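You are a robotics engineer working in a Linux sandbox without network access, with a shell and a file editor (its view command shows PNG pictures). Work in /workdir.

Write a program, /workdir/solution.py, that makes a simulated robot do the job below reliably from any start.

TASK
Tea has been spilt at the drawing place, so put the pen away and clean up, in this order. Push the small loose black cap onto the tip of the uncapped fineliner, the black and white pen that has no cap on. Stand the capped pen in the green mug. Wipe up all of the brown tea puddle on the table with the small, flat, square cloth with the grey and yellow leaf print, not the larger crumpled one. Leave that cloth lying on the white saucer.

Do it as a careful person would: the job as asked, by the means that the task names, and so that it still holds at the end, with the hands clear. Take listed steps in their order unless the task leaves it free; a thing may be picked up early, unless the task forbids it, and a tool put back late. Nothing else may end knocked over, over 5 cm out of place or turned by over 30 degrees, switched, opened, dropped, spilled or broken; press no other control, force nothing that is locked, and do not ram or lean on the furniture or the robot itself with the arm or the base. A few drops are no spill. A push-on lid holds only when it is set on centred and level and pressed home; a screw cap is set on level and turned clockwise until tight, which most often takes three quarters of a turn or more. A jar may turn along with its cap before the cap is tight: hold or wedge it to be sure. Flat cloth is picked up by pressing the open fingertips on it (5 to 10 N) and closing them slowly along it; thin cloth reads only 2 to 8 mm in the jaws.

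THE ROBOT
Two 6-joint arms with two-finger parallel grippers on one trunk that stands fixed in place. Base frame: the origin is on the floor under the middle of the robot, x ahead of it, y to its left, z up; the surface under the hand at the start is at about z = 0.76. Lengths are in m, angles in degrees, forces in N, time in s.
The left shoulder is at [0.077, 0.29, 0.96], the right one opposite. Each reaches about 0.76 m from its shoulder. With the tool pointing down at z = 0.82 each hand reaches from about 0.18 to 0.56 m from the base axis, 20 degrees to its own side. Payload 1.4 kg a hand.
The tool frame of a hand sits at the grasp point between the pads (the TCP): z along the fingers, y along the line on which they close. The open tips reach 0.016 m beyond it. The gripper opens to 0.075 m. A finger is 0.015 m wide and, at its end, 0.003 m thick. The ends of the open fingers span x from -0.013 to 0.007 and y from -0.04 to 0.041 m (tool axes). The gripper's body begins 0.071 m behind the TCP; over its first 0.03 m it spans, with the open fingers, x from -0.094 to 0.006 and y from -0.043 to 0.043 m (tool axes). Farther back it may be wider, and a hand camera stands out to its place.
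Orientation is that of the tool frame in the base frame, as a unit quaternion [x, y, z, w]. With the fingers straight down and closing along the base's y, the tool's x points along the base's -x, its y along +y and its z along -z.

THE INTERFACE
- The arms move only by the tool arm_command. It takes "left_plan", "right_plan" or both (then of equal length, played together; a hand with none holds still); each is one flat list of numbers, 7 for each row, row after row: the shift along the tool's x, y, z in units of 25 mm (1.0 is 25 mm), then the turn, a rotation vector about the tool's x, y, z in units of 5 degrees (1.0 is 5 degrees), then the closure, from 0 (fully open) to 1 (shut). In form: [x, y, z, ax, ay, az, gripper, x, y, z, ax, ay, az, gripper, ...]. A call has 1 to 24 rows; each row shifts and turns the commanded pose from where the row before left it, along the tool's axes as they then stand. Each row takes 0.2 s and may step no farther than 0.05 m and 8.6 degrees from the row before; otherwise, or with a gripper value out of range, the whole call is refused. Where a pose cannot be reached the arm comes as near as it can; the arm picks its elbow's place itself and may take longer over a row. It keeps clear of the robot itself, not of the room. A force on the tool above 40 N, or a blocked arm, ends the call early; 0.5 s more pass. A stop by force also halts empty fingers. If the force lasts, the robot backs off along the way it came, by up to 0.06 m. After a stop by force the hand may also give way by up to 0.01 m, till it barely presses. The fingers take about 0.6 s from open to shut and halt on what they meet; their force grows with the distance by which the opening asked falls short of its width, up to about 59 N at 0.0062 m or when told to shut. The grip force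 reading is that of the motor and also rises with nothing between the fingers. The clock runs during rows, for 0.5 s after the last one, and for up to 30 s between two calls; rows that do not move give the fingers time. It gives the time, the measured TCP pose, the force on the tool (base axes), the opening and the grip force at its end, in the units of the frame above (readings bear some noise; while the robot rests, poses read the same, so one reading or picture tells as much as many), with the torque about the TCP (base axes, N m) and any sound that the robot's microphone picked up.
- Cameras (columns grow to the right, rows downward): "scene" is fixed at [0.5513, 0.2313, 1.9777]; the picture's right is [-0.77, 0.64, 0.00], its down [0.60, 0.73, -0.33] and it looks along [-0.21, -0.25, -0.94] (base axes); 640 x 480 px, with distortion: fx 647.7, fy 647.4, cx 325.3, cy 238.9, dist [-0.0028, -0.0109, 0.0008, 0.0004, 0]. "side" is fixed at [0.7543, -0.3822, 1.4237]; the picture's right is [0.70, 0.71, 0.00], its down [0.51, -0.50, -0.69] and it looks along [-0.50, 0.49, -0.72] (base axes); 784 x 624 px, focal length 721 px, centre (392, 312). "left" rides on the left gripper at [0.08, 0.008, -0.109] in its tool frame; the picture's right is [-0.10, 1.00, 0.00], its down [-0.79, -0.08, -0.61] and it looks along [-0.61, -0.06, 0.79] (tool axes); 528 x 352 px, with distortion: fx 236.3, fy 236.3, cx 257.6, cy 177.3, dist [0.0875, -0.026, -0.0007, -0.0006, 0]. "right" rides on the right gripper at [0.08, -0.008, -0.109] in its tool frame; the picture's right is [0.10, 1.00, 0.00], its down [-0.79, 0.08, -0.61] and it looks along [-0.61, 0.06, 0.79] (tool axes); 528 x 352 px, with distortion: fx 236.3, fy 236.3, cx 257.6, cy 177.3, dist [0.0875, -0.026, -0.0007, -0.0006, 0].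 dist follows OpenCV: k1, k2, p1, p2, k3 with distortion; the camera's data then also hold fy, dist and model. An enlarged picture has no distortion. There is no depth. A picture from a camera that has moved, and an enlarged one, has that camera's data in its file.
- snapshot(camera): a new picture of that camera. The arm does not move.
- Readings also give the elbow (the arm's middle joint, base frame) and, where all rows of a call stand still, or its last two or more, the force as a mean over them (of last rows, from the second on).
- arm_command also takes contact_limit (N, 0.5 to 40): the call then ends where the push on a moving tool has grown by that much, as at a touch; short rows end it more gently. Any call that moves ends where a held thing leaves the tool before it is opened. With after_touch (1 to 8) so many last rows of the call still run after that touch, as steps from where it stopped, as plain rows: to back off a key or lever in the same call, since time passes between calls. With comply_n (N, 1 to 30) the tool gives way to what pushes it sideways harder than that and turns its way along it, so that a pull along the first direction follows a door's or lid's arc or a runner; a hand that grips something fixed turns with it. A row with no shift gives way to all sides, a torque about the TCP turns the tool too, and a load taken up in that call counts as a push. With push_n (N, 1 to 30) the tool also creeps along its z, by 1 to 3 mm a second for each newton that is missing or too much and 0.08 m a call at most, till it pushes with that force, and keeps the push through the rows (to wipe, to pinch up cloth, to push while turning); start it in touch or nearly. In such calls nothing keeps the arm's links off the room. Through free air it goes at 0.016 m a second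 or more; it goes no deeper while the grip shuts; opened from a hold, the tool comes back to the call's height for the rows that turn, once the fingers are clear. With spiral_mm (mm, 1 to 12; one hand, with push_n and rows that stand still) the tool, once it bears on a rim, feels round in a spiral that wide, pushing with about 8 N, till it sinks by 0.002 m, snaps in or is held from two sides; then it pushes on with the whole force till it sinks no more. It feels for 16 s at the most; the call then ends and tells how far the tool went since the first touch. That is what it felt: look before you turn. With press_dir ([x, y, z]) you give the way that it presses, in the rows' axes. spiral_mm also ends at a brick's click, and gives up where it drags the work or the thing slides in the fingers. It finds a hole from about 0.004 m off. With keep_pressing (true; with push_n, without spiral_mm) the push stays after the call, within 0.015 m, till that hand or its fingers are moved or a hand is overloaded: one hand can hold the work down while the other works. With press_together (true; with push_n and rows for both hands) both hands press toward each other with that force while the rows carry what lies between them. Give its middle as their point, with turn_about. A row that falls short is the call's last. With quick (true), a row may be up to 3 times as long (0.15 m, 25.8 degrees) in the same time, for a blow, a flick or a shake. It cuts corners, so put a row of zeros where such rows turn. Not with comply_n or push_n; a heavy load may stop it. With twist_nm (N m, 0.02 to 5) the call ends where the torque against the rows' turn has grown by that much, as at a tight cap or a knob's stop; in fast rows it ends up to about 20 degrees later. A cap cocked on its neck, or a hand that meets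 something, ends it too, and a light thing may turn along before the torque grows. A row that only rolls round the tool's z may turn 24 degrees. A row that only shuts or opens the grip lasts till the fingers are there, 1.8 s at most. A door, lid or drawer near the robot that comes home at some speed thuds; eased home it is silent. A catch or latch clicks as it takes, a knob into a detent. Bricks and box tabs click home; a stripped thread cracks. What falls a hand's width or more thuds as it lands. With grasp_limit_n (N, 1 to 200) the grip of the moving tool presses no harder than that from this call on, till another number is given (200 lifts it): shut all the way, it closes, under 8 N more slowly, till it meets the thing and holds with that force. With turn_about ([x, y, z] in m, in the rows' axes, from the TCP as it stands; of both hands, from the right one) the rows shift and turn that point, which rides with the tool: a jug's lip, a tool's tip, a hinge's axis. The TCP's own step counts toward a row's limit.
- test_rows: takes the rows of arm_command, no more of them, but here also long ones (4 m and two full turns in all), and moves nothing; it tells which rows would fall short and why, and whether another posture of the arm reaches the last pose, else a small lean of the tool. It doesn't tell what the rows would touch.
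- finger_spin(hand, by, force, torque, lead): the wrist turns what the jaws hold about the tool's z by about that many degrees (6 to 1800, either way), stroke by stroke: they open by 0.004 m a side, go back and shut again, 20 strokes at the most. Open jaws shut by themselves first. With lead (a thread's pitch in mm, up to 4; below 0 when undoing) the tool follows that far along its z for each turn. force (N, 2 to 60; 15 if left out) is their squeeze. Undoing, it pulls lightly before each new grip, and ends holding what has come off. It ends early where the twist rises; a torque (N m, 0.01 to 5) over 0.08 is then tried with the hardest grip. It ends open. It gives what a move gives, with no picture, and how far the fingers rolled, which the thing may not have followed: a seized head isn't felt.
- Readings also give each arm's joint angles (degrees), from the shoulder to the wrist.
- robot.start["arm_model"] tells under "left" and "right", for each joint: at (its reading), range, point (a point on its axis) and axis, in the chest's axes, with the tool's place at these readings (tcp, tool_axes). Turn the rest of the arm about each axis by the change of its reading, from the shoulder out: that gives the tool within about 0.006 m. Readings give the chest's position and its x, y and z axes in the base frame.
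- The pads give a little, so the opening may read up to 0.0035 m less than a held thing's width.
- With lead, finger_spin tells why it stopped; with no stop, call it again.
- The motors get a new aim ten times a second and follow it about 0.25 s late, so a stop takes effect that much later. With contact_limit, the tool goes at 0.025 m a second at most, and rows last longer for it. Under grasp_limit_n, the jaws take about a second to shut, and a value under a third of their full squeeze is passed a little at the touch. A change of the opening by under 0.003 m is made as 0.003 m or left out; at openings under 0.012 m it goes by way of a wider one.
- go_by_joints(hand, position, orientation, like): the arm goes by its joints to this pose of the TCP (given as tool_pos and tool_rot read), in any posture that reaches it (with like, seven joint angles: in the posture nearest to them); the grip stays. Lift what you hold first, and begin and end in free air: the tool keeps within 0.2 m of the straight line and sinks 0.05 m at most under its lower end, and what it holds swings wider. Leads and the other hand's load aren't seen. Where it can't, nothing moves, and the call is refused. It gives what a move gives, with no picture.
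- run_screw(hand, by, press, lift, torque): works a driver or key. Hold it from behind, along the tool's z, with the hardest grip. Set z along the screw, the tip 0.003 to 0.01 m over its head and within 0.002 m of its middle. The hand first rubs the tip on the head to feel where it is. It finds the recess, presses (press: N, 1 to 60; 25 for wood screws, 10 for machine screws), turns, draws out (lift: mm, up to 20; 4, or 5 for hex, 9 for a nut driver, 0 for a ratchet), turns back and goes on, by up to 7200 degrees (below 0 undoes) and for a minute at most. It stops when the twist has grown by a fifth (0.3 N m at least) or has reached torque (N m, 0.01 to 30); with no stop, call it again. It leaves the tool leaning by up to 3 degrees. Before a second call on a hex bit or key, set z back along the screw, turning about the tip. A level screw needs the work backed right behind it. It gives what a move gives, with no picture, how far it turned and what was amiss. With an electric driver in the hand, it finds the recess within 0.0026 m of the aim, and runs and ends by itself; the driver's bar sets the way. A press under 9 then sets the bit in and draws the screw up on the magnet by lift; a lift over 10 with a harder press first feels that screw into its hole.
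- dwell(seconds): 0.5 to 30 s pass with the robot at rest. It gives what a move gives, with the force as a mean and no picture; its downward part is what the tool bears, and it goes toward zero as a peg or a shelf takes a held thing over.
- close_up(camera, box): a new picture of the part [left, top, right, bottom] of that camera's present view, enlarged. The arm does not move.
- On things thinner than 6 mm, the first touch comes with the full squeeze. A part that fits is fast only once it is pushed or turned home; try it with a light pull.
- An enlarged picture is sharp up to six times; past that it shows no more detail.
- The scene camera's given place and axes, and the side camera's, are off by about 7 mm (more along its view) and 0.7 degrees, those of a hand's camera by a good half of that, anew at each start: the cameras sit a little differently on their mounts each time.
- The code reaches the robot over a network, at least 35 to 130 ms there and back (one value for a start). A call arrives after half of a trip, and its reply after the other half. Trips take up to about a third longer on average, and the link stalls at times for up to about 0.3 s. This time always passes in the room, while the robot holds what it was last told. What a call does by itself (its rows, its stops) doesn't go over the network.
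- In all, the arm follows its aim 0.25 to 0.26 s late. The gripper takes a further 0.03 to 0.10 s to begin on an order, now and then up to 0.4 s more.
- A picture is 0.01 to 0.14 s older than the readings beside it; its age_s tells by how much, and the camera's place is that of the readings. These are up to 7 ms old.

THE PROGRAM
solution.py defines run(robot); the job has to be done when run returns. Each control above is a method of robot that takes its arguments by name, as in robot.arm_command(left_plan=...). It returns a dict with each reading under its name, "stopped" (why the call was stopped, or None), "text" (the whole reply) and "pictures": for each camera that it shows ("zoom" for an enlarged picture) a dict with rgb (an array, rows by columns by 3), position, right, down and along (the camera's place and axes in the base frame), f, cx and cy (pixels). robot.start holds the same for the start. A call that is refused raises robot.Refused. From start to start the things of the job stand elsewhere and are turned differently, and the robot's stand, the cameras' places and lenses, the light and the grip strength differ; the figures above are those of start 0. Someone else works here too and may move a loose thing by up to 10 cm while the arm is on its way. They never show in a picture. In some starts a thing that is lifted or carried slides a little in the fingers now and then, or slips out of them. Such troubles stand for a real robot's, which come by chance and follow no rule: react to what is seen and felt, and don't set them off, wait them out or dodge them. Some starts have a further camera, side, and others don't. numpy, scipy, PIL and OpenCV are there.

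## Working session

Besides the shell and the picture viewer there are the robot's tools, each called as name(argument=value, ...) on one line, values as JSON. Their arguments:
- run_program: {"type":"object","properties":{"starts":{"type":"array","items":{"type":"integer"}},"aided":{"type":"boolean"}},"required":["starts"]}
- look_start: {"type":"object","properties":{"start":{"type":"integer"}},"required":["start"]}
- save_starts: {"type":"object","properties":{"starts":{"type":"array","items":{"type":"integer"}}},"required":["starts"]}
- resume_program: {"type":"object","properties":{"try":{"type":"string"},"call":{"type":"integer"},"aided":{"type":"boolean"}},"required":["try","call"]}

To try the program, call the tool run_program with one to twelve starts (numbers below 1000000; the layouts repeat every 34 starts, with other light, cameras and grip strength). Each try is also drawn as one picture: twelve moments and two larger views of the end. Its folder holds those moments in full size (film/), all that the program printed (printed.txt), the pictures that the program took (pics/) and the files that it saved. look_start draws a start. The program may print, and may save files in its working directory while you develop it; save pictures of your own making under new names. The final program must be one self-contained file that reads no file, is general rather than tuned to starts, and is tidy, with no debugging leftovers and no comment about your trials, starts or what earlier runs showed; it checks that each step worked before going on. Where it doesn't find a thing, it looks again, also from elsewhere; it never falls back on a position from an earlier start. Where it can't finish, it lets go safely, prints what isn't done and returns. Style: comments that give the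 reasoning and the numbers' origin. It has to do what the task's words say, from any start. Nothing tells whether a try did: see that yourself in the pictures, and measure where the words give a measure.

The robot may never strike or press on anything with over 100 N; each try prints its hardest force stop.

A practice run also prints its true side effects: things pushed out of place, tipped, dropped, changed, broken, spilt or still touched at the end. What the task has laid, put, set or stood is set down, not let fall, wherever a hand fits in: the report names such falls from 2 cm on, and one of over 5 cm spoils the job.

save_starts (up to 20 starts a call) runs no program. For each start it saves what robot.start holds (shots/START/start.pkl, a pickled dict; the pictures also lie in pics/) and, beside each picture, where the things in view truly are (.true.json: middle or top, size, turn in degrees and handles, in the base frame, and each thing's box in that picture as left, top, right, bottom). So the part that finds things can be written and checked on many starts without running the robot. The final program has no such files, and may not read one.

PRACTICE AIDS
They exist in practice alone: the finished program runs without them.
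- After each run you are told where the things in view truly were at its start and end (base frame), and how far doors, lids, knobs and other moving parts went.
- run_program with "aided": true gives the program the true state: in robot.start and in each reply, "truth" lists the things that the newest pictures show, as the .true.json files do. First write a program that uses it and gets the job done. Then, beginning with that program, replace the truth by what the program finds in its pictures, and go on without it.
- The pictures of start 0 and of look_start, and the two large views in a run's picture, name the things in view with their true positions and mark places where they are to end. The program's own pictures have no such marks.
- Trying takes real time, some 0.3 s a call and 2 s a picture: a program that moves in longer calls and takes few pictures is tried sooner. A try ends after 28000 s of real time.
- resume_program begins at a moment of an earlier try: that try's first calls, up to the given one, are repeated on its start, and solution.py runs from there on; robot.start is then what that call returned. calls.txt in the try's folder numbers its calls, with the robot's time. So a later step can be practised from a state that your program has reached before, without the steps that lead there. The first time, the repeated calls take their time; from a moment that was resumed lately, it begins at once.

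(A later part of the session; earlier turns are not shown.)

View /workdir/v/a.png

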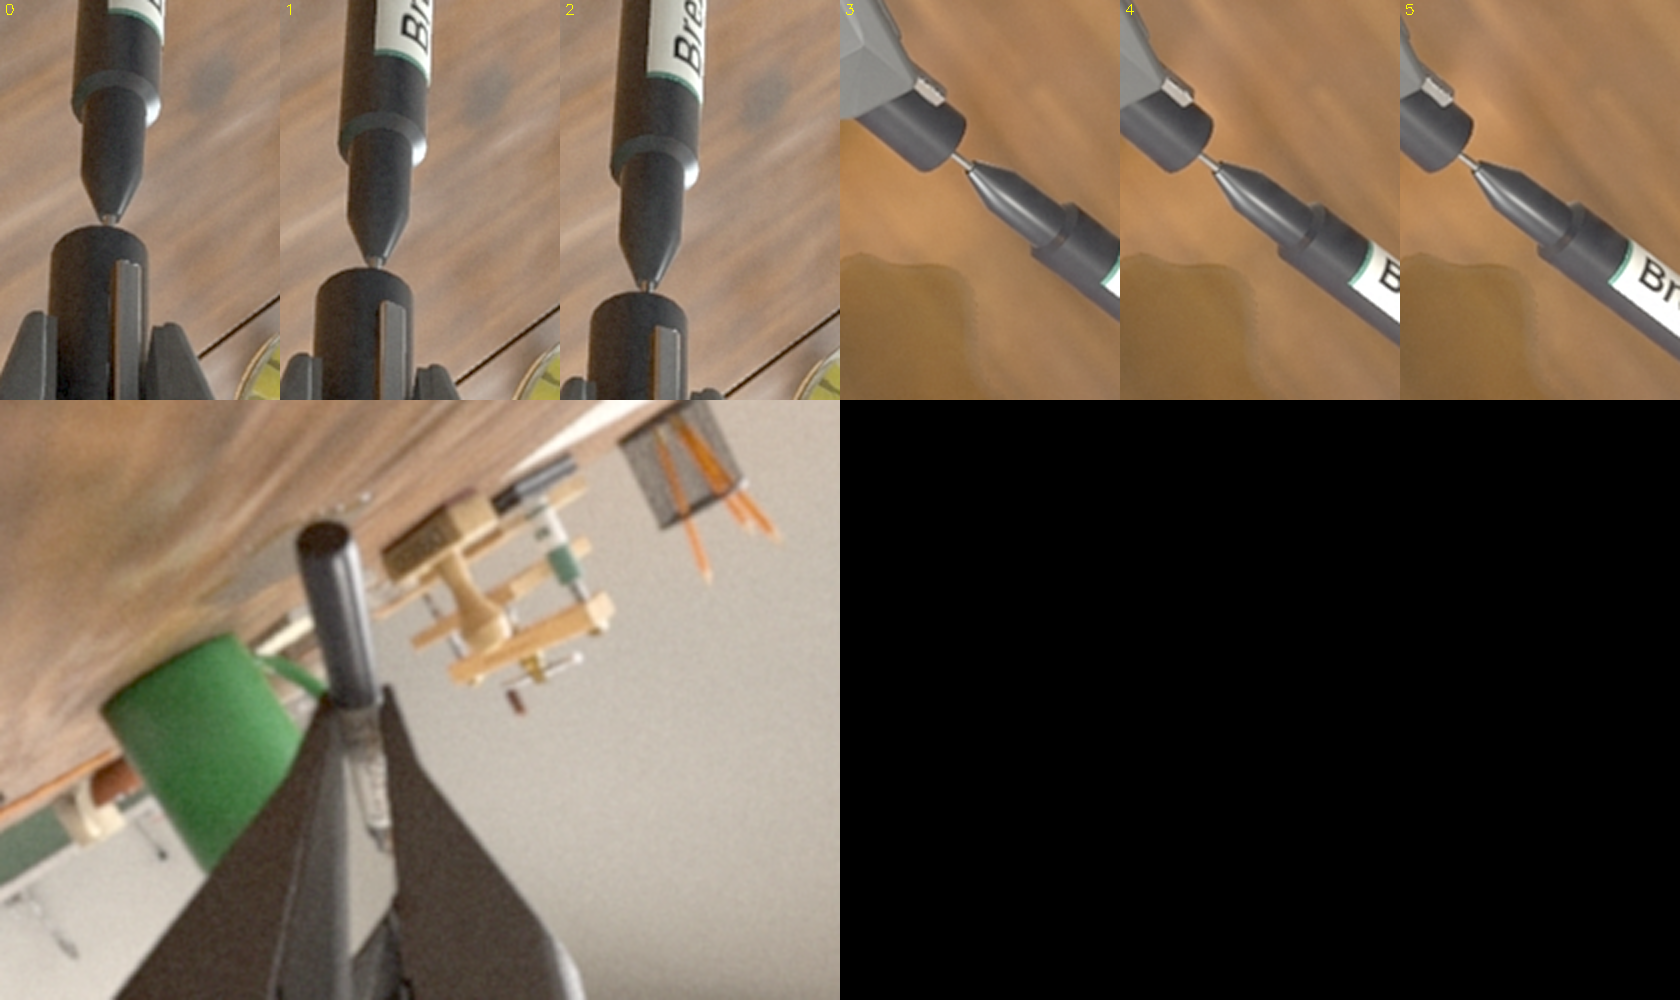

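```bash
cd /workdir; ls; ls src dev runs; wc -l src/* dev/*
```

```text
dev
kin.py
mont.py
pics
runs
shots
solution.py
src
start0
tools_tab.py
v
dev:
an.py
build.py
e1.py
e2.py
e3.py
e4.py
e5.py
e6.py
e7.py
fing.py
lib0.py
off.py
plot.py
rec.py
reg.py
reg2.py
search.py
sheet.py
t1.py
t2.py
t3.py
x.py

runs:
003_start0
004_start22
005_start0
005_start1
005_start12
006_start0
006_start1
006_start12
007_start4
008_start0
008_start11
008_start15
008_start5
009_start0
010_start0
011_start0
012_start0

src:
a_base.py
b_map.py
c_find.py
f_arms.py
g_eyes.py
h_meet.py
  260 src/a_base.py
   97 src/b_map.py
  154 src/c_find.py
  244 src/f_arms.py
  117 src/g_eyes.py
   95 src/h_meet.py
   12 dev/an.py
   10 dev/build.py
   27 dev/e1.py
   11 dev/e2.py
   23 dev/e3.py
   10 dev/e4.py
   27 dev/e5.py
   44 dev/e6.py
   23 dev/e7.py
   47 dev/fing.py
  101 dev/lib0.py
   18 dev/off.py
   13 dev/plot.py
   49 dev/rec.py
   42 dev/reg.py
   76 dev/reg2.py
   78 dev/search.py
    5 dev/sheet.py
   24 dev/t1.py
   14 dev/t2.py
   13 dev/t3.py
   17 dev/x.py
 1651 total
```

```bash
cd /workdir; cat src/a_base.py src/b_map.py
```

```text
"""Cap the fineliner, stand it in the mug, wipe up the tea and leave the cloth on the saucer.

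The arms' readings are off by centimetres and degrees, far more than a 10 mm cap allows.  So the
scene camera first draws a map of the table top.  A hand's camera finds its own true pose by
matching the wood grain to that map, and all fine work is measured in pictures.
Lengths are in metres, forces in newtons, and angles in radians unless they are named degrees.
"""
import copy
import itertools

import cv2
import numpy as np
from scipy.ndimage import map_coordinates
from scipy.optimize import least_squares
from scipy.spatial.transform import Rotation

TABLE_Z = 0.76                          # given with the task
WORK_AREA = (0.16, 0.72, -0.52, 0.42)   # x and y limits: what the two hands can reach of the table
MAP_AREA = (0.16, 0.80, -0.56, 0.46)    # the hand cameras see farther than the hands reach
UP = np.array([0.0, 0.0, 1.0])

# Sizes of the things, measured in enlarged pictures.
ROD_RADIUS = 0.005                      # of the pen's barrel and of its cap
PEN_LENGTH = 0.120
PEN_LABEL = (0.0295, 0.0775)            # the white label, counted from the tip
PEN_SHOULDER = 0.0205                   # where the barrel begins, counted from the tip
CAP_LENGTH = 0.038
MUG_RADIUS, MUG_HEIGHT, MUG_FLOOR = 0.039, 0.095, 0.007
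SAUCER_RADIUS, SAUCER_HEIGHT = 0.060, 0.017
CLOTH_SIDE, CLOTH_HEIGHT = 0.098, 0.005

# A finger's outline as its own camera sees it, round the tip: tool x, y from the pad outward, tool z.
FINGER_OUTLINE = np.array([(-28, 0.6, -13), (-20, 0.6, 0), (-4, 0.6, 16), (6, 0.6, 16), (6, 3.1, 16),
                           (6, 6, 0), (6, 8.4, -12)]) / 1000


class Trouble(Exception):
    """A step could not be done."""


# ---------------------------------------------------------------------------------- geometry

def unit(v):
    v = np.asarray(v, float)
    return v / np.linalg.norm(v, axis=-1, keepdims=True)


def turn(rotvec):
    """Rotation matrix (or matrices) of a rotation vector."""
    return Rotation.from_rotvec(rotvec).as_matrix()


def rotvec_of(matrix):
    return Rotation.from_matrix(matrix).as_rotvec()


def level(heading):
    """Horizontal unit vector."""
    return np.array([np.cos(heading), np.sin(heading), 0.0])


def heading_of(v):
    return np.arctan2(v[1], v[0])


def on_table(xy, height=0.0):
    return np.array([xy[0], xy[1], TABLE_Z + height])


def angle_between(a, b):
    return np.arctan2(np.linalg.norm(np.cross(a, b)), np.dot(a, b))


def swing(a, b):
    """The shortest rotation that takes direction a to direction b."""
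    axis = np.cross(a, b)
    size = np.linalg.norm(axis)
    return np.eye(3) if size < 1e-9 else turn(axis / size * angle_between(a, b))


def basis(first, second):
    """Right-handed axes (as columns): along `first`, then as near to `second` as can be."""
    first = unit(first)
    second = unit(second - first * np.sum(first * second, axis=-1, keepdims=True))
    return np.stack([first, second, np.cross(first, second)], axis=-1)


def pose_of(rotation, position):
    """A pose as a 4 x 4 matrix (or a stack of them)."""
    pose = np.zeros(np.shape(rotation)[:-2] + (4, 4))
    pose[..., :3, :3], pose[..., :3, 3], pose[..., 3, 3] = rotation, position, 1.0
    return pose


def placed(rotation, tool_point, target):
    """The pose with these axes that puts a point of the tool's frame on the target."""
    return pose_of(rotation, target - rotation @ np.asarray(tool_point, float))


def apply(pose, points):
    return np.asarray(points) @ pose[:3, :3].T + pose[:3, 3]


def twist(start, end):
    """Shift and rotation vector, in base axes, from one pose to another."""
    rotation = end[..., :3, :3] @ np.swapaxes(start[..., :3, :3], -1, -2)
    return np.concatenate([end[..., :3, 3] - start[..., :3, 3], rotvec_of(rotation)], axis=-1)


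def twisted(pose, change):
    return pose_of(turn(change[..., 3:]) @ pose[..., :3, :3], pose[..., :3, 3] + change[..., :3])


def shifted(pose, shift):
    return pose_of(pose[:3, :3], pose[:3, 3] + shift)


def pointing_down(heading, lean_degrees=0.0):
    """Tool axes with the fingers down and leaning forward, the camera behind them."""
    ahead = level(heading)
    side = np.cross(UP, ahead)
    return turn(-side * np.radians(lean_degrees)) @ np.column_stack([-ahead, side, -UP])


# ---------------------------------------------------------------------------------- pictures

def blur(image, sigma):
    return cv2.GaussianBlur(image, (0, 0), sigma)


def blur_within(image, mask, sigma):
    """Local mean over the pixels of `mask` alone."""
    weight = mask.astype(np.float32)
    if image.ndim == 3:
        return blur(image * weight[..., None], sigma) / (blur(weight, sigma)[..., None] + 1e-6)
    return blur(image * weight, sigma) / (blur(weight, sigma) + 1e-6)


def morph(mask, operation, size):
    disc = cv2.getStructuringElement(cv2.MORPH_ELLIPSE, (size, size))
    return cv2.morphologyEx(mask.astype(np.uint8), operation, disc) > 0


def ramp(values, zero, one):
    return np.clip((values - zero) / (one - zero), 0, 1).astype(np.float32)


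def blobs(mask, least):
    """The connected parts of a mask that have at least so many pixels, largest first."""
    count, labels, stats, _ = cv2.connectedComponentsWithStats(mask.astype(np.uint8))
    order = sorted(range(1, count), key=lambda k: -stats[k, cv2.CC_STAT_AREA])
    return [labels == k for k in order if stats[k, cv2.CC_STAT_AREA] >= least]


class View:
    """A picture with its camera.  The pose can be corrected after the picture was taken."""

    def __init__(self, picture):
        self.rgb = np.asarray(picture["rgb"])
        self.position = np.array(picture["position"], float)
        axes = np.column_stack([picture["right"], picture["down"], picture["along"]])
        self.axes = Rotation.from_matrix(axes).as_matrix()
        self.focal = np.array([picture["f"], picture.get("fy", picture["f"])], float)
        self.centre = np.array([picture["cx"], picture["cy"]], float) - 0.5   # as array indices
        self.dist = np.array(picture.get("dist", np.zeros(5)), float)
        self.hidden = None              # pixels that show the camera's own gripper

    @property
    def size(self):
        return np.array(self.rgb.shape[1::-1])

    @property
    def pose(self):
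        return pose_of(self.axes, self.position)

    @pose.setter
    def pose(self, pose):
        self.axes, self.position = pose[:3, :3], pose[:3, 3]

    def project(self, points):
        local = (np.asarray(points) - self.position) @ self.axes
        flat = local[..., :2] / np.maximum(local[..., 2:], 1e-3)
        if self.dist.any():
            k1, k2, p1, p2, _ = self.dist
            x, y = flat[..., 0], flat[..., 1]
            r2 = np.minimum(x * x + y * y, 2.5)     # the polynomial folds back beyond the corners
            gain = 1 + k1 * r2 + k2 * r2 * r2
            flat = np.stack([x * gain + 2 * p1 * x * y + p2 * (r2 + 2 * x * x),
                             y * gain + p1 * (r2 + 2 * y * y) + 2 * p2 * x * y], axis=-1)
        return flat * self.focal + self.centre

    def sample(self, points):
        """Colours at a 2-d grid of points in space, and which of them the camera sees."""
        pixels = np.clip(self.project(points), -10, 10000).astype(np.float32)
        seen = np.all((pixels >= 0) & (pixels <= self.size - 1), axis=-1)
        seen &= (points - self.position) @ self.axes[:, 2] > 0.02
        if self.hidden is not None:
            seen &= cv2.remap(self.hidden.astype(np.uint8), pixels, None, cv2.INTER_NEAREST) == 0
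        colours = cv2.remap(self.rgb.astype(np.float32), pixels, None, cv2.INTER_LINEAR,
                            borderMode=cv2.BORDER_REPLICATE)
        return colours, seen

    def pixel_size(self, point):
        return np.linalg.norm(point - self.position) / self.focal[0]


class Plan:
    """A view redrawn from straight above on a level plane; rows run along x, columns along y."""

    def __init__(self, view, area=WORK_AREA, height=0.0, step=0.001):
        self.view, self.step, self.origin = view, step, np.array([area[0], area[2]])
        x, y = np.meshgrid(np.arange(area[0], area[1], step), np.arange(area[2], area[3], step),
                           indexing="ij")
        self.points = np.dstack([x, y, np.full(x.shape, TABLE_Z + height)])
        self.rgb, self.seen = view.sample(self.points)
        offset = self.points - view.position
        stretch = np.sum(offset ** 2, axis=2) / np.abs(offset[..., 2]) / view.focal[0]
        self.seen &= stretch < 0.006    # a pixel that covers more than 6 mm shows nothing of use
        red, green, blue = np.log(self.rgb + 8).transpose(2, 0, 1)
        self.light = np.log(self.rgb.mean(axis=2) + 8)
        self.warmth, self.redness, self.yellowness = red - blue, red - green, green - blue
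        brown = (self.warmth > 0.14) & (self.redness > 0.05) & (self.rgb.mean(axis=2) < 215)
        self.wood = morph(morph(brown, cv2.MORPH_CLOSE, 5), cv2.MORPH_ERODE, 5) & self.seen

    def xy(self, row, column):
        return self.origin + np.array([row, column], float) * self.step

    def index(self, points):
        return (np.asarray(points)[..., :2] - self.origin) / self.step

    def wood_level(self, channel, spread=0.02):
        """What the channel reads on the bare wood round each pixel."""
        if not self.wood.any():
            return np.full(channel.shape, channel.mean(), np.float32)
        small = [cv2.resize(a, None, fx=0.25, fy=0.25, interpolation=cv2.INTER_AREA)
                 for a in (channel * self.wood, self.wood.astype(np.float32))]
        total, weight = (blur(a, spread / self.step / 4) for a in small)
        local = (total + 0.01 * np.median(channel[self.wood])) / (weight + 0.01)
        return cv2.resize(local.astype(np.float32), channel.shape[::-1])

    def blackness(self):
        """1 on black plastic: darker than the wood and, unlike shadows and knots, not brown."""
        darker = ramp(self.wood_level(self.light) - self.light, -0.05, 0.35)
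        greyer = ramp(self.warmth / np.maximum(self.wood_level(self.warmth), 0.1), 0.8, 0.5)
        return darker * greyer * self.seen

    def whiteness(self):
        lighter = ramp(self.light - self.wood_level(self.light), 0.1, 0.5)
        greyer = ramp(self.warmth / np.maximum(self.wood_level(self.warmth), 0.1), 0.8, 0.5)
        return lighter * greyer * self.seen

    def grain(self):
        """The wood's pattern at 1 to 6 mm, of even contrast whatever the light and the glare."""
        detail = blur_within(self.light, self.wood, 1.2) - blur_within(self.light, self.wood, 6)
        contrast = np.sqrt(blur_within(detail * detail, self.wood, 6) + 0.012 ** 2)
        return (detail / contrast * self.wood).astype(np.float32)


def area_round(point, reach):
    return (point[0] - reach, point[0] + reach, point[1] - reach, point[1] + reach)


class TableMap:
    """The wood grain as the scene camera saw it.  Its frame is the one that all work is done in."""

    def __init__(self, view):
        self.plan = Plan(view, MAP_AREA)
        self.grain = self.plan.grain()
        self.bare = cv2.distanceTransform(self.plan.wood.astype(np.uint8), cv2.DIST_L2, 3) * self.plan.step

    def bareness(self, camera, points):
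        """1 where the camera sees the points before wood that is bare for 25 mm all round."""
        rays = points - camera
        spots = points + rays * (TABLE_Z - points[:, 2:]) / np.minimum(rays[:, 2:], -1e-3)
        return map_coordinates(self.bare, self.plan.index(spots).T, order=0) / 0.025

    def locate(self, view):
        """Correct the view's pose until its grain lies on the map's.  False if it will not."""
        given = view.pose
        pivot = given[:3, 3] + 0.135 * given[:3, 2]         # a hand's error turns about its fingers
        spread = np.array([0.012] * 3 + [0.06] * 3)         # how far off the given pose may be

        def pose(change):
            rotation = turn(change[3:])
            return pose_of(rotation @ given[:3, :3], pivot + change[:3] + rotation @ (given[:3, 3] - pivot))

        def misses(change):
            camera = pose(change)
            world = rays @ camera[:3, :3].T
            return camera[:2, 3] + world[:, :2] * ((TABLE_Z - camera[2, 3]) / world[:, 2:]) - spots

        def residuals(change, chosen=slice(None)):
            weighted = np.einsum("nij,nj->ni", weights[chosen], misses(change)[chosen])
            return np.append(weighted / 0.0003, change / spread)

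        change = np.zeros(6)
        for search, half, stride in ((40, 22, 16), (10, 16, 14), (4, 14, 12)):      # in mm
            view.pose = pose(change)
            rays, spots, weights = self.matches(view, search, half, stride)
            if len(rays) < 12:
                view.pose = given
                return False
            chosen = slice(None)
            if not change.any():
                change, chosen = self.consensus(misses, spread)
            change = least_squares(residuals, change, args=(chosen,), loss="cauchy", f_scale=2).x
        agreeing = np.linalg.norm(misses(change), axis=1) < 0.0015
        DEBUG['locate'] = (int(agreeing.sum()), len(agreeing))
        found = agreeing.sum() >= 25 and agreeing.mean() > 0.5
        view.pose = pose(change) if found else given
        return found

    def matches(self, view, search, half, stride):
        """For patches of the view: their ray, their place on the map, and how sharp that is."""
        plan = Plan(view, MAP_AREA)
        grain = plan.grain()
        filled = cv2.blur(plan.wood.astype(np.float32), (2 * half + 1, 2 * half + 1))
        padded = np.pad(self.grain, search)
        rays, spots, weights = [], [], []
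        for i, j in itertools.product(*(range(half, n - half, stride) for n in grain.shape)):
            if filled[i, j] < 0.7:
                continue
            window = padded[i - half:i + half + 2 * search + 1, j - half:j + half + 2 * search + 1]
            fit = cv2.matchTemplate(window, grain[i - half:i + half + 1, j - half:j + half + 1],
                                    cv2.TM_CCORR_NORMED)
            peak, (a, b) = best_place(fit)
            if peak < 0.4 or min(a, b) == 0 or max(a, b) == 2 * search:
                continue
            # The peak's curvature: grain fixes a patch well across its streaks, poorly along them.
            near = fit[a - 1:a + 2, b - 1:b + 2].astype(float)
            mixed = (near[0, 2] + near[2, 0] - near[0, 0] - near[2, 2]) / 4
            curvature = np.array([[2 * peak - near[0, 1] - near[2, 1], mixed],
                                  [mixed, 2 * peak - near[1, 0] - near[1, 2]]])
            if np.linalg.eigvalsh(curvature)[0] < 1e-3:
                continue
            slope = np.array([near[2, 1] - near[0, 1], near[1, 2] - near[1, 0]]) / 2
            offset = np.array([a, b]) - search + np.clip(np.linalg.solve(curvature, slope), -1, 1)
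            rays.append((plan.points[i, j] - view.position) @ view.axes)
            spots.append(plan.xy(i, j) + offset * plan.step)
            weights.append(np.linalg.cholesky(curvature / (1.05 - peak)).T)
        return np.array(rays), np.array(spots), np.array(weights)

    @staticmethod
    def consensus(misses, spread):
        """Of the pose changes that three matches suggest, the one that most matches agree with."""
        start = misses(np.zeros(6))
        slopes = np.stack([(misses(1e-4 * step) - start) / 1e-4 for step in np.eye(6)], axis=-1)
        prior = np.diag((0.002 / spread) ** 2)
        random, best = np.random.default_rng(0), (-1, None, None)
        for _ in range(500):
            three = random.choice(len(start), 3, replace=False)
            rows = slopes[three].reshape(6, 6)
            change = -np.linalg.solve(rows.T @ rows + prior, rows.T @ start[three].ravel())
            agreeing = np.linalg.norm(start + slopes @ change, axis=1) < 0.004
            if agreeing.sum() > best[0]:
                best = (agreeing.sum(), change, agreeing)
        return best[1:]
```

```bash
cd /workdir; cat src/f_arms.py src/g_eyes.py
```

```text
# ---------------------------------------------------------------------------------- arms

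class Arm:
    """Kinematics of one arm in the frame of its readings; all methods take stacks of postures."""

    JOINTS = [0, 1, 3, 4, 5, 6]         # the third of the seven readings is no joint on this arm

    def __init__(self, model, chest):
        self.home = np.radians(model["at"])[self.JOINTS]
        self.low, self.high = np.radians(model["range"])[self.JOINTS].T
        self.points = apply(chest, np.array(model["point"])[self.JOINTS])
        self.axes = unit(np.array(model["axis"])[self.JOINTS] @ chest[:3, :3].T)
        tool_axes = Rotation.from_matrix(np.transpose(model["tool_axes"])).as_matrix()
        self.tool = chest @ pose_of(tool_axes, model["tcp"])

    def chain(self, joints):
        """The tool's pose, and a point and the direction of each joint's axis."""
        moved, points, axes = pose_of(np.eye(3), 0.0), [], []
        for k, (point, axis) in enumerate(zip(self.points, self.axes)):
            rotation = turn(np.multiply.outer(joints[..., k] - self.home[k], axis))
            moved = moved @ pose_of(rotation, point - rotation @ point)
            points.append(moved[..., :3, :3] @ point + moved[..., :3, 3])
            axes.append(moved[..., :3, :3] @ axis)
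        return moved @ self.tool, np.stack(points, axis=-2), np.stack(axes, axis=-2)

    def pose(self, joints):
        return self.chain(joints)[0]

    def pose_and_jacobian(self, joints):
        pose, points, axes = self.chain(joints)
        columns = np.concatenate([np.cross(axes, pose[..., None, :3, 3] - points), axes], axis=-1)
        return pose, np.swapaxes(columns, -1, -2)

    def solve(self, target, guess):
        """Joints for the target, and how far they miss it (a radian counts as 0.2 m)."""
        scale = np.array([1, 1, 1, 0.2, 0.2, 0.2])
        joints = np.broadcast_to(guess, target.shape[:-2] + (6,))
        for _ in range(30):
            pose, jacobian = self.pose_and_jacobian(joints)
            error, jacobian = twist(pose, target) * scale, jacobian * scale[:, None]
            if np.abs(error).max() < 1e-5:
                break
            across = np.swapaxes(jacobian, -1, -2)
            step = (across @ np.linalg.solve(jacobian @ across + 1e-5 * np.eye(6), error[..., None]))[..., 0]
            step *= np.minimum(1, 0.5 / (np.abs(step).max(axis=-1, keepdims=True) + 1e-9))
            joints = np.clip(joints + step, self.low, self.high)
        return joints, np.linalg.norm(error, axis=-1)

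    def margin(self, joints):
        return np.minimum(joints - self.low, self.high - joints).min(axis=-1)


class Misreading:
    """What lies between an arm's reading and its true pose on the map, learnt from sightings.

    A Gaussian process: the map's own offset and the joints' zero errors stay the same, while the
    joints' sag changes smoothly with the posture, and their play differs from one stop to the next.
    """

    MAP = np.array([0.012, 0.012, 0.004, 0.01, 0.01, 0.012]) ** 2
    ZEROS = np.radians([0.7, 1.5, 1.5, 1.5, 1.0, 1.0]) ** 2
    SAG = np.radians([0.2, 0.6, 0.6, 0.6, 0.4, 0.4]) ** 2
    SAG_SCALE = np.radians([150, 35, 35, 45, 45, 120])
    PLAY = np.array([0.0007] * 3 + [0.003] * 3) ** 2

    def __init__(self, arm):
        self.arm, self.postures, self.errors, self.weights = arm, np.zeros((0, 6)), [], np.zeros(0)

    def covariance(self, first, second):
        def levers(postures):
            pose, jacobian = self.arm.pose_and_jacobian(postures)
            of_map = np.tile(np.eye(6), (len(postures), 1, 1))
            of_map[:, :3, 3:] = np.cross(pose[:, None, :3, 3] - on_table((0.42, 0.0)), np.eye(3))
            return np.concatenate([jacobian, of_map], axis=2)
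        apart = np.sum(((first[:, None] - second) / self.SAG_SCALE) ** 2, axis=2, keepdims=True)
        variances = np.concatenate([self.ZEROS + self.SAG * np.exp(-apart / 2),
                                    self.MAP + 0 * apart], axis=2)
        blocks = np.einsum("aik,abk,bjk->aibj", levers(first), variances, levers(second))
        return blocks.reshape(6 * len(first), 6 * len(second))

    def learn(self, joints, true_pose):
        self.postures = np.vstack([self.postures, joints])
        self.errors.append(twist(self.arm.pose(joints), true_pose))
        play = np.tile(self.PLAY, (len(self.errors), 1))
        play[-1] /= 9                   # the newest sighting shows how the play lies now
        covariance = self.covariance(self.postures, self.postures) + np.diag(play.ravel())
        self.weights = np.linalg.solve(covariance, np.ravel(self.errors))

    def at(self, joints):
        return self.covariance(joints[None], self.postures) @ self.weights if self.errors else np.zeros(6)


class Hand:
    """One arm with its gripper and camera.  Poses given to it and by it are true ones, on the map."""

    # Friction holds each joint this far behind its command (measured from small steps).
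    DEAD_BAND = np.radians([0.17, 0.62, 0.37, 0.25, 0.22, 0.25])

    def __init__(self, rig, name):
        start = rig.robot.start
        self.rig, self.name = rig, name
        self.arm = Arm(start["arm_model"][name],
                       pose_of(np.transpose(start["chest axes"]), start["chest position"]))
        self.misreading = Misreading(self.arm)
        self.read(start)
        self.command = self.joints.copy()           # the posture that the rows have asked for
        self.closure = 0.0
        # The camera in the tool's frame: as it is given, and as it truly sits.
        self.given_mount = np.linalg.inv(self.arm.pose(self.joints)) @ View(start["pictures"][name]).pose
        self.mount = self.given_mount.copy()

    def read(self, reply):
        def value(key):
            return np.array(reply[self.name + "_" + key], float)
        # The tool's place is read more finely than the joints' angles are, so solve for these.
        reading = pose_of(Rotation.from_quat(value("tool_rot")).as_matrix(), value("tool_pos"))
        self.joints = self.arm.solve(reading, np.radians(value("joint angles"))[Arm.JOINTS])[0]
        self.opening, self.force = float(value("opening")), value("force")

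    @property
    def pose(self):
        return twisted(self.arm.pose(self.joints), self.misreading.at(self.joints))

    def joints_for(self, target):
        joints = self.joints
        for _ in range(3):
            joints, miss = self.arm.solve(twisted(target, -self.misreading.at(joints)), joints)
        return joints, miss

    def reaches(self, target, margin_degrees=5.0):
        joints, miss = self.joints_for(target)
        return miss < 0.001 and self.arm.margin(joints) > np.radians(margin_degrees)

    def line_to(self, goal, step, count=1):
        """Postures that take the tool straight to the posture `goal`, at most `step` apart."""
        start, end = self.arm.pose(self.joints), self.arm.pose(goal)
        change = twist(start, end)
        count = max(count, 1 + int(np.ceil(max(np.linalg.norm(change[:3]) / step,
                                               np.linalg.norm(change[3:]) / min(4 * step, 0.12)))))
        steps = np.minimum(np.minimum(np.arange(count) + 0.6, np.arange(count)[::-1] + 0.3), 1)
        parts = np.cumsum(steps)[:, None] / steps.sum()     # short first and last rows: less swaying
        by_joints = self.joints + parts * (goal - self.joints)
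        straight, miss = self.arm.solve(twisted(start, parts * change), by_joints)
        smooth = np.abs(np.diff(np.vstack([self.joints, straight, goal]), axis=0)).max() < 0.35
        return straight if miss.max() < 0.002 and smooth else by_joints

    def led(self, postures):
        """Commands that lead each joint by its friction, so that it follows the postures closely."""
        lead = np.clip(self.command - self.joints, -self.DEAD_BAND, self.DEAD_BAND)
        commands = []
        for before, posture in zip(np.vstack([self.joints, postures]), postures):
            going = np.clip((posture - before) / np.radians(0.15), -1, 1)
            lead = lead + np.abs(going) * (np.sign(going) * self.DEAD_BAND - lead)
            commands.append(posture + lead)
        return np.array(commands)

    def rows(self, commands, closures):
        poses = self.arm.pose(np.vstack([self.command, commands]))
        steps = np.linalg.inv(poses[:-1]) @ poses[1:]
        self.command, self.closure = commands[-1], closures[-1]
        return np.column_stack([steps[:, :3, 3] / 0.025, np.degrees(rotvec_of(steps[:, :3, :3])) / 5,
                                closures]).ravel().tolist()

    def go(self, target, step=0.035, opening=None, within=None, **options):
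        return self.rig.go({self: target}, step, opening, within, **options)

    def stand(self, rows=1, opening=None, **options):
        """Rows that do not move, for the fingers or for a push."""
        return self.rig.play({self: np.tile(self.command, (rows, 1))}, opening, **options)


class Rig:
    """Both hands and the cameras."""

    def __init__(self, robot):
        self.robot = robot
        self.left, self.right = self.hands = Hand(self, "left"), Hand(self, "right")
        self.map = None

    def play(self, paths, opening=None, **options):
        """Send commanded postures, equally many for each hand.  Gives the last reply."""
        paths = self.fine_enough(paths)
        count = len(next(iter(paths.values())))
        for first in range(0, count, 24):
            plans = {}
            for hand, path in paths.items():
                closure = hand.closure if opening is None else float(np.clip(1 - opening / 0.075, 0, 1))
                part = path[first:first + 24]
                plans[hand.name + "_plan"] = hand.rows(part, np.full(len(part), closure))
            reply = self.robot.arm_command(**plans, **options)
            for hand in self.hands:
                hand.read(reply)
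            if reply["stopped"] or "push_n" in options:     # the robot has set its own aim
                for hand in paths:
                    hand.command = hand.joints.copy()
            if reply["stopped"]:
                break
        return reply

    @staticmethod
    def fine_enough(paths):
        """Split rows that would step farther than the 0.05 m and 8.6 degrees allowed."""
        starts = {hand: np.vstack([hand.command, path]) for hand, path in paths.items()}
        parts = 1
        for hand, postures in starts.items():
            poses = hand.arm.pose(postures)
            change = twist(poses[:-1], poses[1:])
            sizes = np.maximum(np.linalg.norm(change[:, :3], axis=1) / 0.046,
                               np.linalg.norm(change[:, 3:], axis=1) / np.radians(8.2))
            parts = np.maximum(parts, np.ceil(sizes).astype(int))
        return {hand: np.vstack([np.linspace(a, b, n + 1)[1:] for a, b, n in zip(p, p[1:], parts)])
                for hand, p in starts.items()}

    def go(self, targets, step=0.035, opening=None, within=None, **options):
        """Move hands straight to their targets; then, if asked, correct them to `within` that."""
        goals = {}
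        for hand, target in targets.items():
            goals[hand], miss = hand.joints_for(target)
            if miss > 0.005:
                raise Trouble(f"the {hand.name} hand cannot reach {target[:3, 3].round(2)}")
        count = max(len(hand.line_to(goal, step)) for hand, goal in goals.items())
        lines = {hand: hand.line_to(goal, step, count) for hand, goal in goals.items()}
        reply = self.play({hand: hand.led(line) for hand, line in lines.items()}, opening, **options)
        if within and not reply["stopped"]:
            self.settle(goals, within)
        return reply

    def settle(self, goals, within):
        """Small steps toward the postures.  Each lands about a millimetre off, so try a few."""
        owed = {hand: 0.0 for hand in goals}
        for _ in range(6):
            steps = {}
            for hand, goal in goals.items():
                change = twist(hand.arm.pose(hand.joints), hand.arm.pose(goal))
                if np.linalg.norm(change * [1, 1, 1, 0.05, 0.05, 0.05]) > within:
                    error = np.clip(goal - hand.joints, -0.03, 0.03)
                    lead = hand.DEAD_BAND * np.clip(error / np.radians([0.3, 0.15, 0.3, 0.4, 0.4, 0.4]), -1, 1)
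                    steps[hand] = np.linspace(hand.command, goal + lead + owed[hand], 3)[1:]
                    owed[hand] = owed[hand] + 0.4 * error
            if not steps:
                break
            self.play(steps)


# ---------------------------------------------------------------------------------- cameras

def own_gripper(view):
    """The dark grey part of a hand camera's picture that hangs together with its lower edge."""
    smooth = blur(view.rgb.astype(np.float32), 1.5)
    dark = (smooth.max(axis=2) < 85) & (np.ptp(smooth, axis=2) < 22)
    dark[int(0.8 * len(dark)):] = True
    labels = cv2.connectedComponents(morph(dark, cv2.MORPH_OPEN, 3).astype(np.uint8))[1]
    return morph(labels == labels[-1, labels.shape[1] // 2], cv2.MORPH_DILATE, 7)


def camera_shift(view, opening):
    """How far a hand's camera sits from its given place: the shift that lays the fingers' outlines
    on edges of the picture.  The view's pose is that in the tool's frame."""
    parts = (np.arange(9)[:, None, None] + 0.5) / 9
    points, normals = [], []
    for side in (-1, 1):
        corners = (FINGER_OUTLINE + [0.0, opening / 2, 0.0]) * [1, side, 1]
        points.append((corners[:-1] + parts * np.diff(corners, axis=0)).reshape(-1, 3))
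        along = unit(np.diff(view.project(corners), axis=0)) * side
        normals.append(np.tile(along[:, ::-1] * [1, -1], (len(parts), 1)))
    points, normals = np.vstack(points), np.vstack(normals)
    red = blur(np.log(view.rgb[..., 0].astype(np.float32) + 15), 0.9)
    slopes = np.gradient(red)[::-1]
    best = np.zeros(3)
    for step, count in ((0.0012, 10), (0.0004, 3), (0.00013, 3)):
        shifts = best + step * np.array(list(itertools.product(range(-count, count + 1), repeat=3)))
        pixels = np.moveaxis(view.project(points - shifts[:, None]), -1, 0)[::-1]
        slope = np.stack([map_coordinates(s, pixels, order=1) for s in slopes], axis=-1)
        fit = np.sum(slope * normals, axis=-1) / np.sqrt(np.sum(slope ** 2, axis=-1) + 0.15 ** 2)
        best = shifts[np.argmax(fit.mean(axis=1))]
    return best


class Eyes:
    """Takes pictures and gives them with their camera's true pose on the map."""

    def __init__(self, rig):
        self.rig, self.robot = rig, rig.robot
        self.first = {name: View(picture) for name, picture in self.robot.start["pictures"].items()}
        self.map = None
        self.shifts = {hand: [] for hand in rig.hands}
        for hand in rig.hands:
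            self.calibrate(hand, copy.copy(self.first[hand.name]))

    def calibrate(self, hand, view):
        view.pose = hand.given_mount
        self.shifts[hand].append(camera_shift(view, hand.opening))
        hand.mount = shifted(hand.given_mount, np.median(self.shifts[hand], axis=0))
        view.pose = hand.pose @ hand.mount

    def camera(self, name):
        """A camera as it stands now, to work out where things will show in it."""
        view = copy.copy(self.first[name])
        for hand in self.rig.hands:
            if hand.name == name:
                view.pose = hand.pose @ hand.mount
        return view

    def whole(self, name):
        view = View(self.robot.snapshot(camera=name)["pictures"][name])
        view.pose = self.camera(name).pose
        return view

    def enlarged(self, name, middle, times):
        """The part of a camera's picture round the pixel `middle`."""
        camera = self.camera(name)
        half = camera.size / times / 2
        middle = np.clip(middle, half, camera.size - half)
        box = [int(round(edge)) for edge in np.append(middle - half, middle + half)]
        view = View(self.robot.close_up(camera=name, box=box)["pictures"]["zoom"])
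        view.pose = camera.pose
        return view

    def close(self, name, point, reach):
        """An enlarged picture that shows what lies within `reach` of the point."""
        camera = self.camera(name)
        times = np.clip(camera.size[1] * camera.pixel_size(point) / (2 * reach), 1.05, 6)
        return self.enlarged(name, camera.project(point), times)

    def survey(self, area=WORK_AREA, detail=0.0009):
        """One large scene picture of the area, put together from enlarged ones."""
        whole = self.whole("scene")
        corners = [on_table((x, y), z) for x in area[:2] for y in area[2:] for z in (0.0, MUG_HEIGHT)]
        times = np.clip(whole.pixel_size(np.mean(corners, axis=0)) / detail, 1.05, 6)
        pixels = whole.project(corners)
        low, high = np.maximum(pixels.min(axis=0), 0), np.minimum(pixels.max(axis=0), whole.size)
        outline = cv2.convexHull(pixels.astype(np.float32))
        large = copy.copy(whole)
        large.dist, large.focal, large.centre = np.zeros(5), whole.focal * times, (whole.centre - low) * times
        columns, rows = np.meshgrid(*(np.arange(n) for n in ((high - low) * times).astype(int)))
        rays = np.dstack([(np.dstack([columns, rows]) - large.centre) / large.focal, np.ones(rows.shape)])
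        points = apply(whole.pose, rays)
        coarse, _ = whole.sample(points)
        large.rgb = coarse.copy()
        tile = whole.size / times
        counts = np.ceil((high - low) / (tile - 4)).astype(int)
        for place in itertools.product(*map(range, counts)):
            middle = low + (np.array(place) + 0.5) * (high - low) / counts
            if cv2.pointPolygonTest(outline, tuple(middle), True) > -0.2 * tile[1]:
                fine, seen = self.enlarged("scene", middle, times).sample(points)
                gain = np.median((coarse[seen] + 1) / (fine[seen] + 1), axis=0)     # exposure varies
                large.rgb[seen] = fine[seen] * gain
        return large

    def look(self, hand):
        """A picture of the hand's camera; the hand learns from it where it truly is."""
        view = self.whole(hand.name)
        if hand.opening > 0.07 and len(self.shifts[hand]) < 3:
            self.calibrate(hand, view)
        view.hidden = own_gripper(view)
        view.located = self.map.locate(view)
        if view.located:
            hand.misreading.learn(hand.joints, view.pose @ np.linalg.inv(hand.mount))
        return view
```

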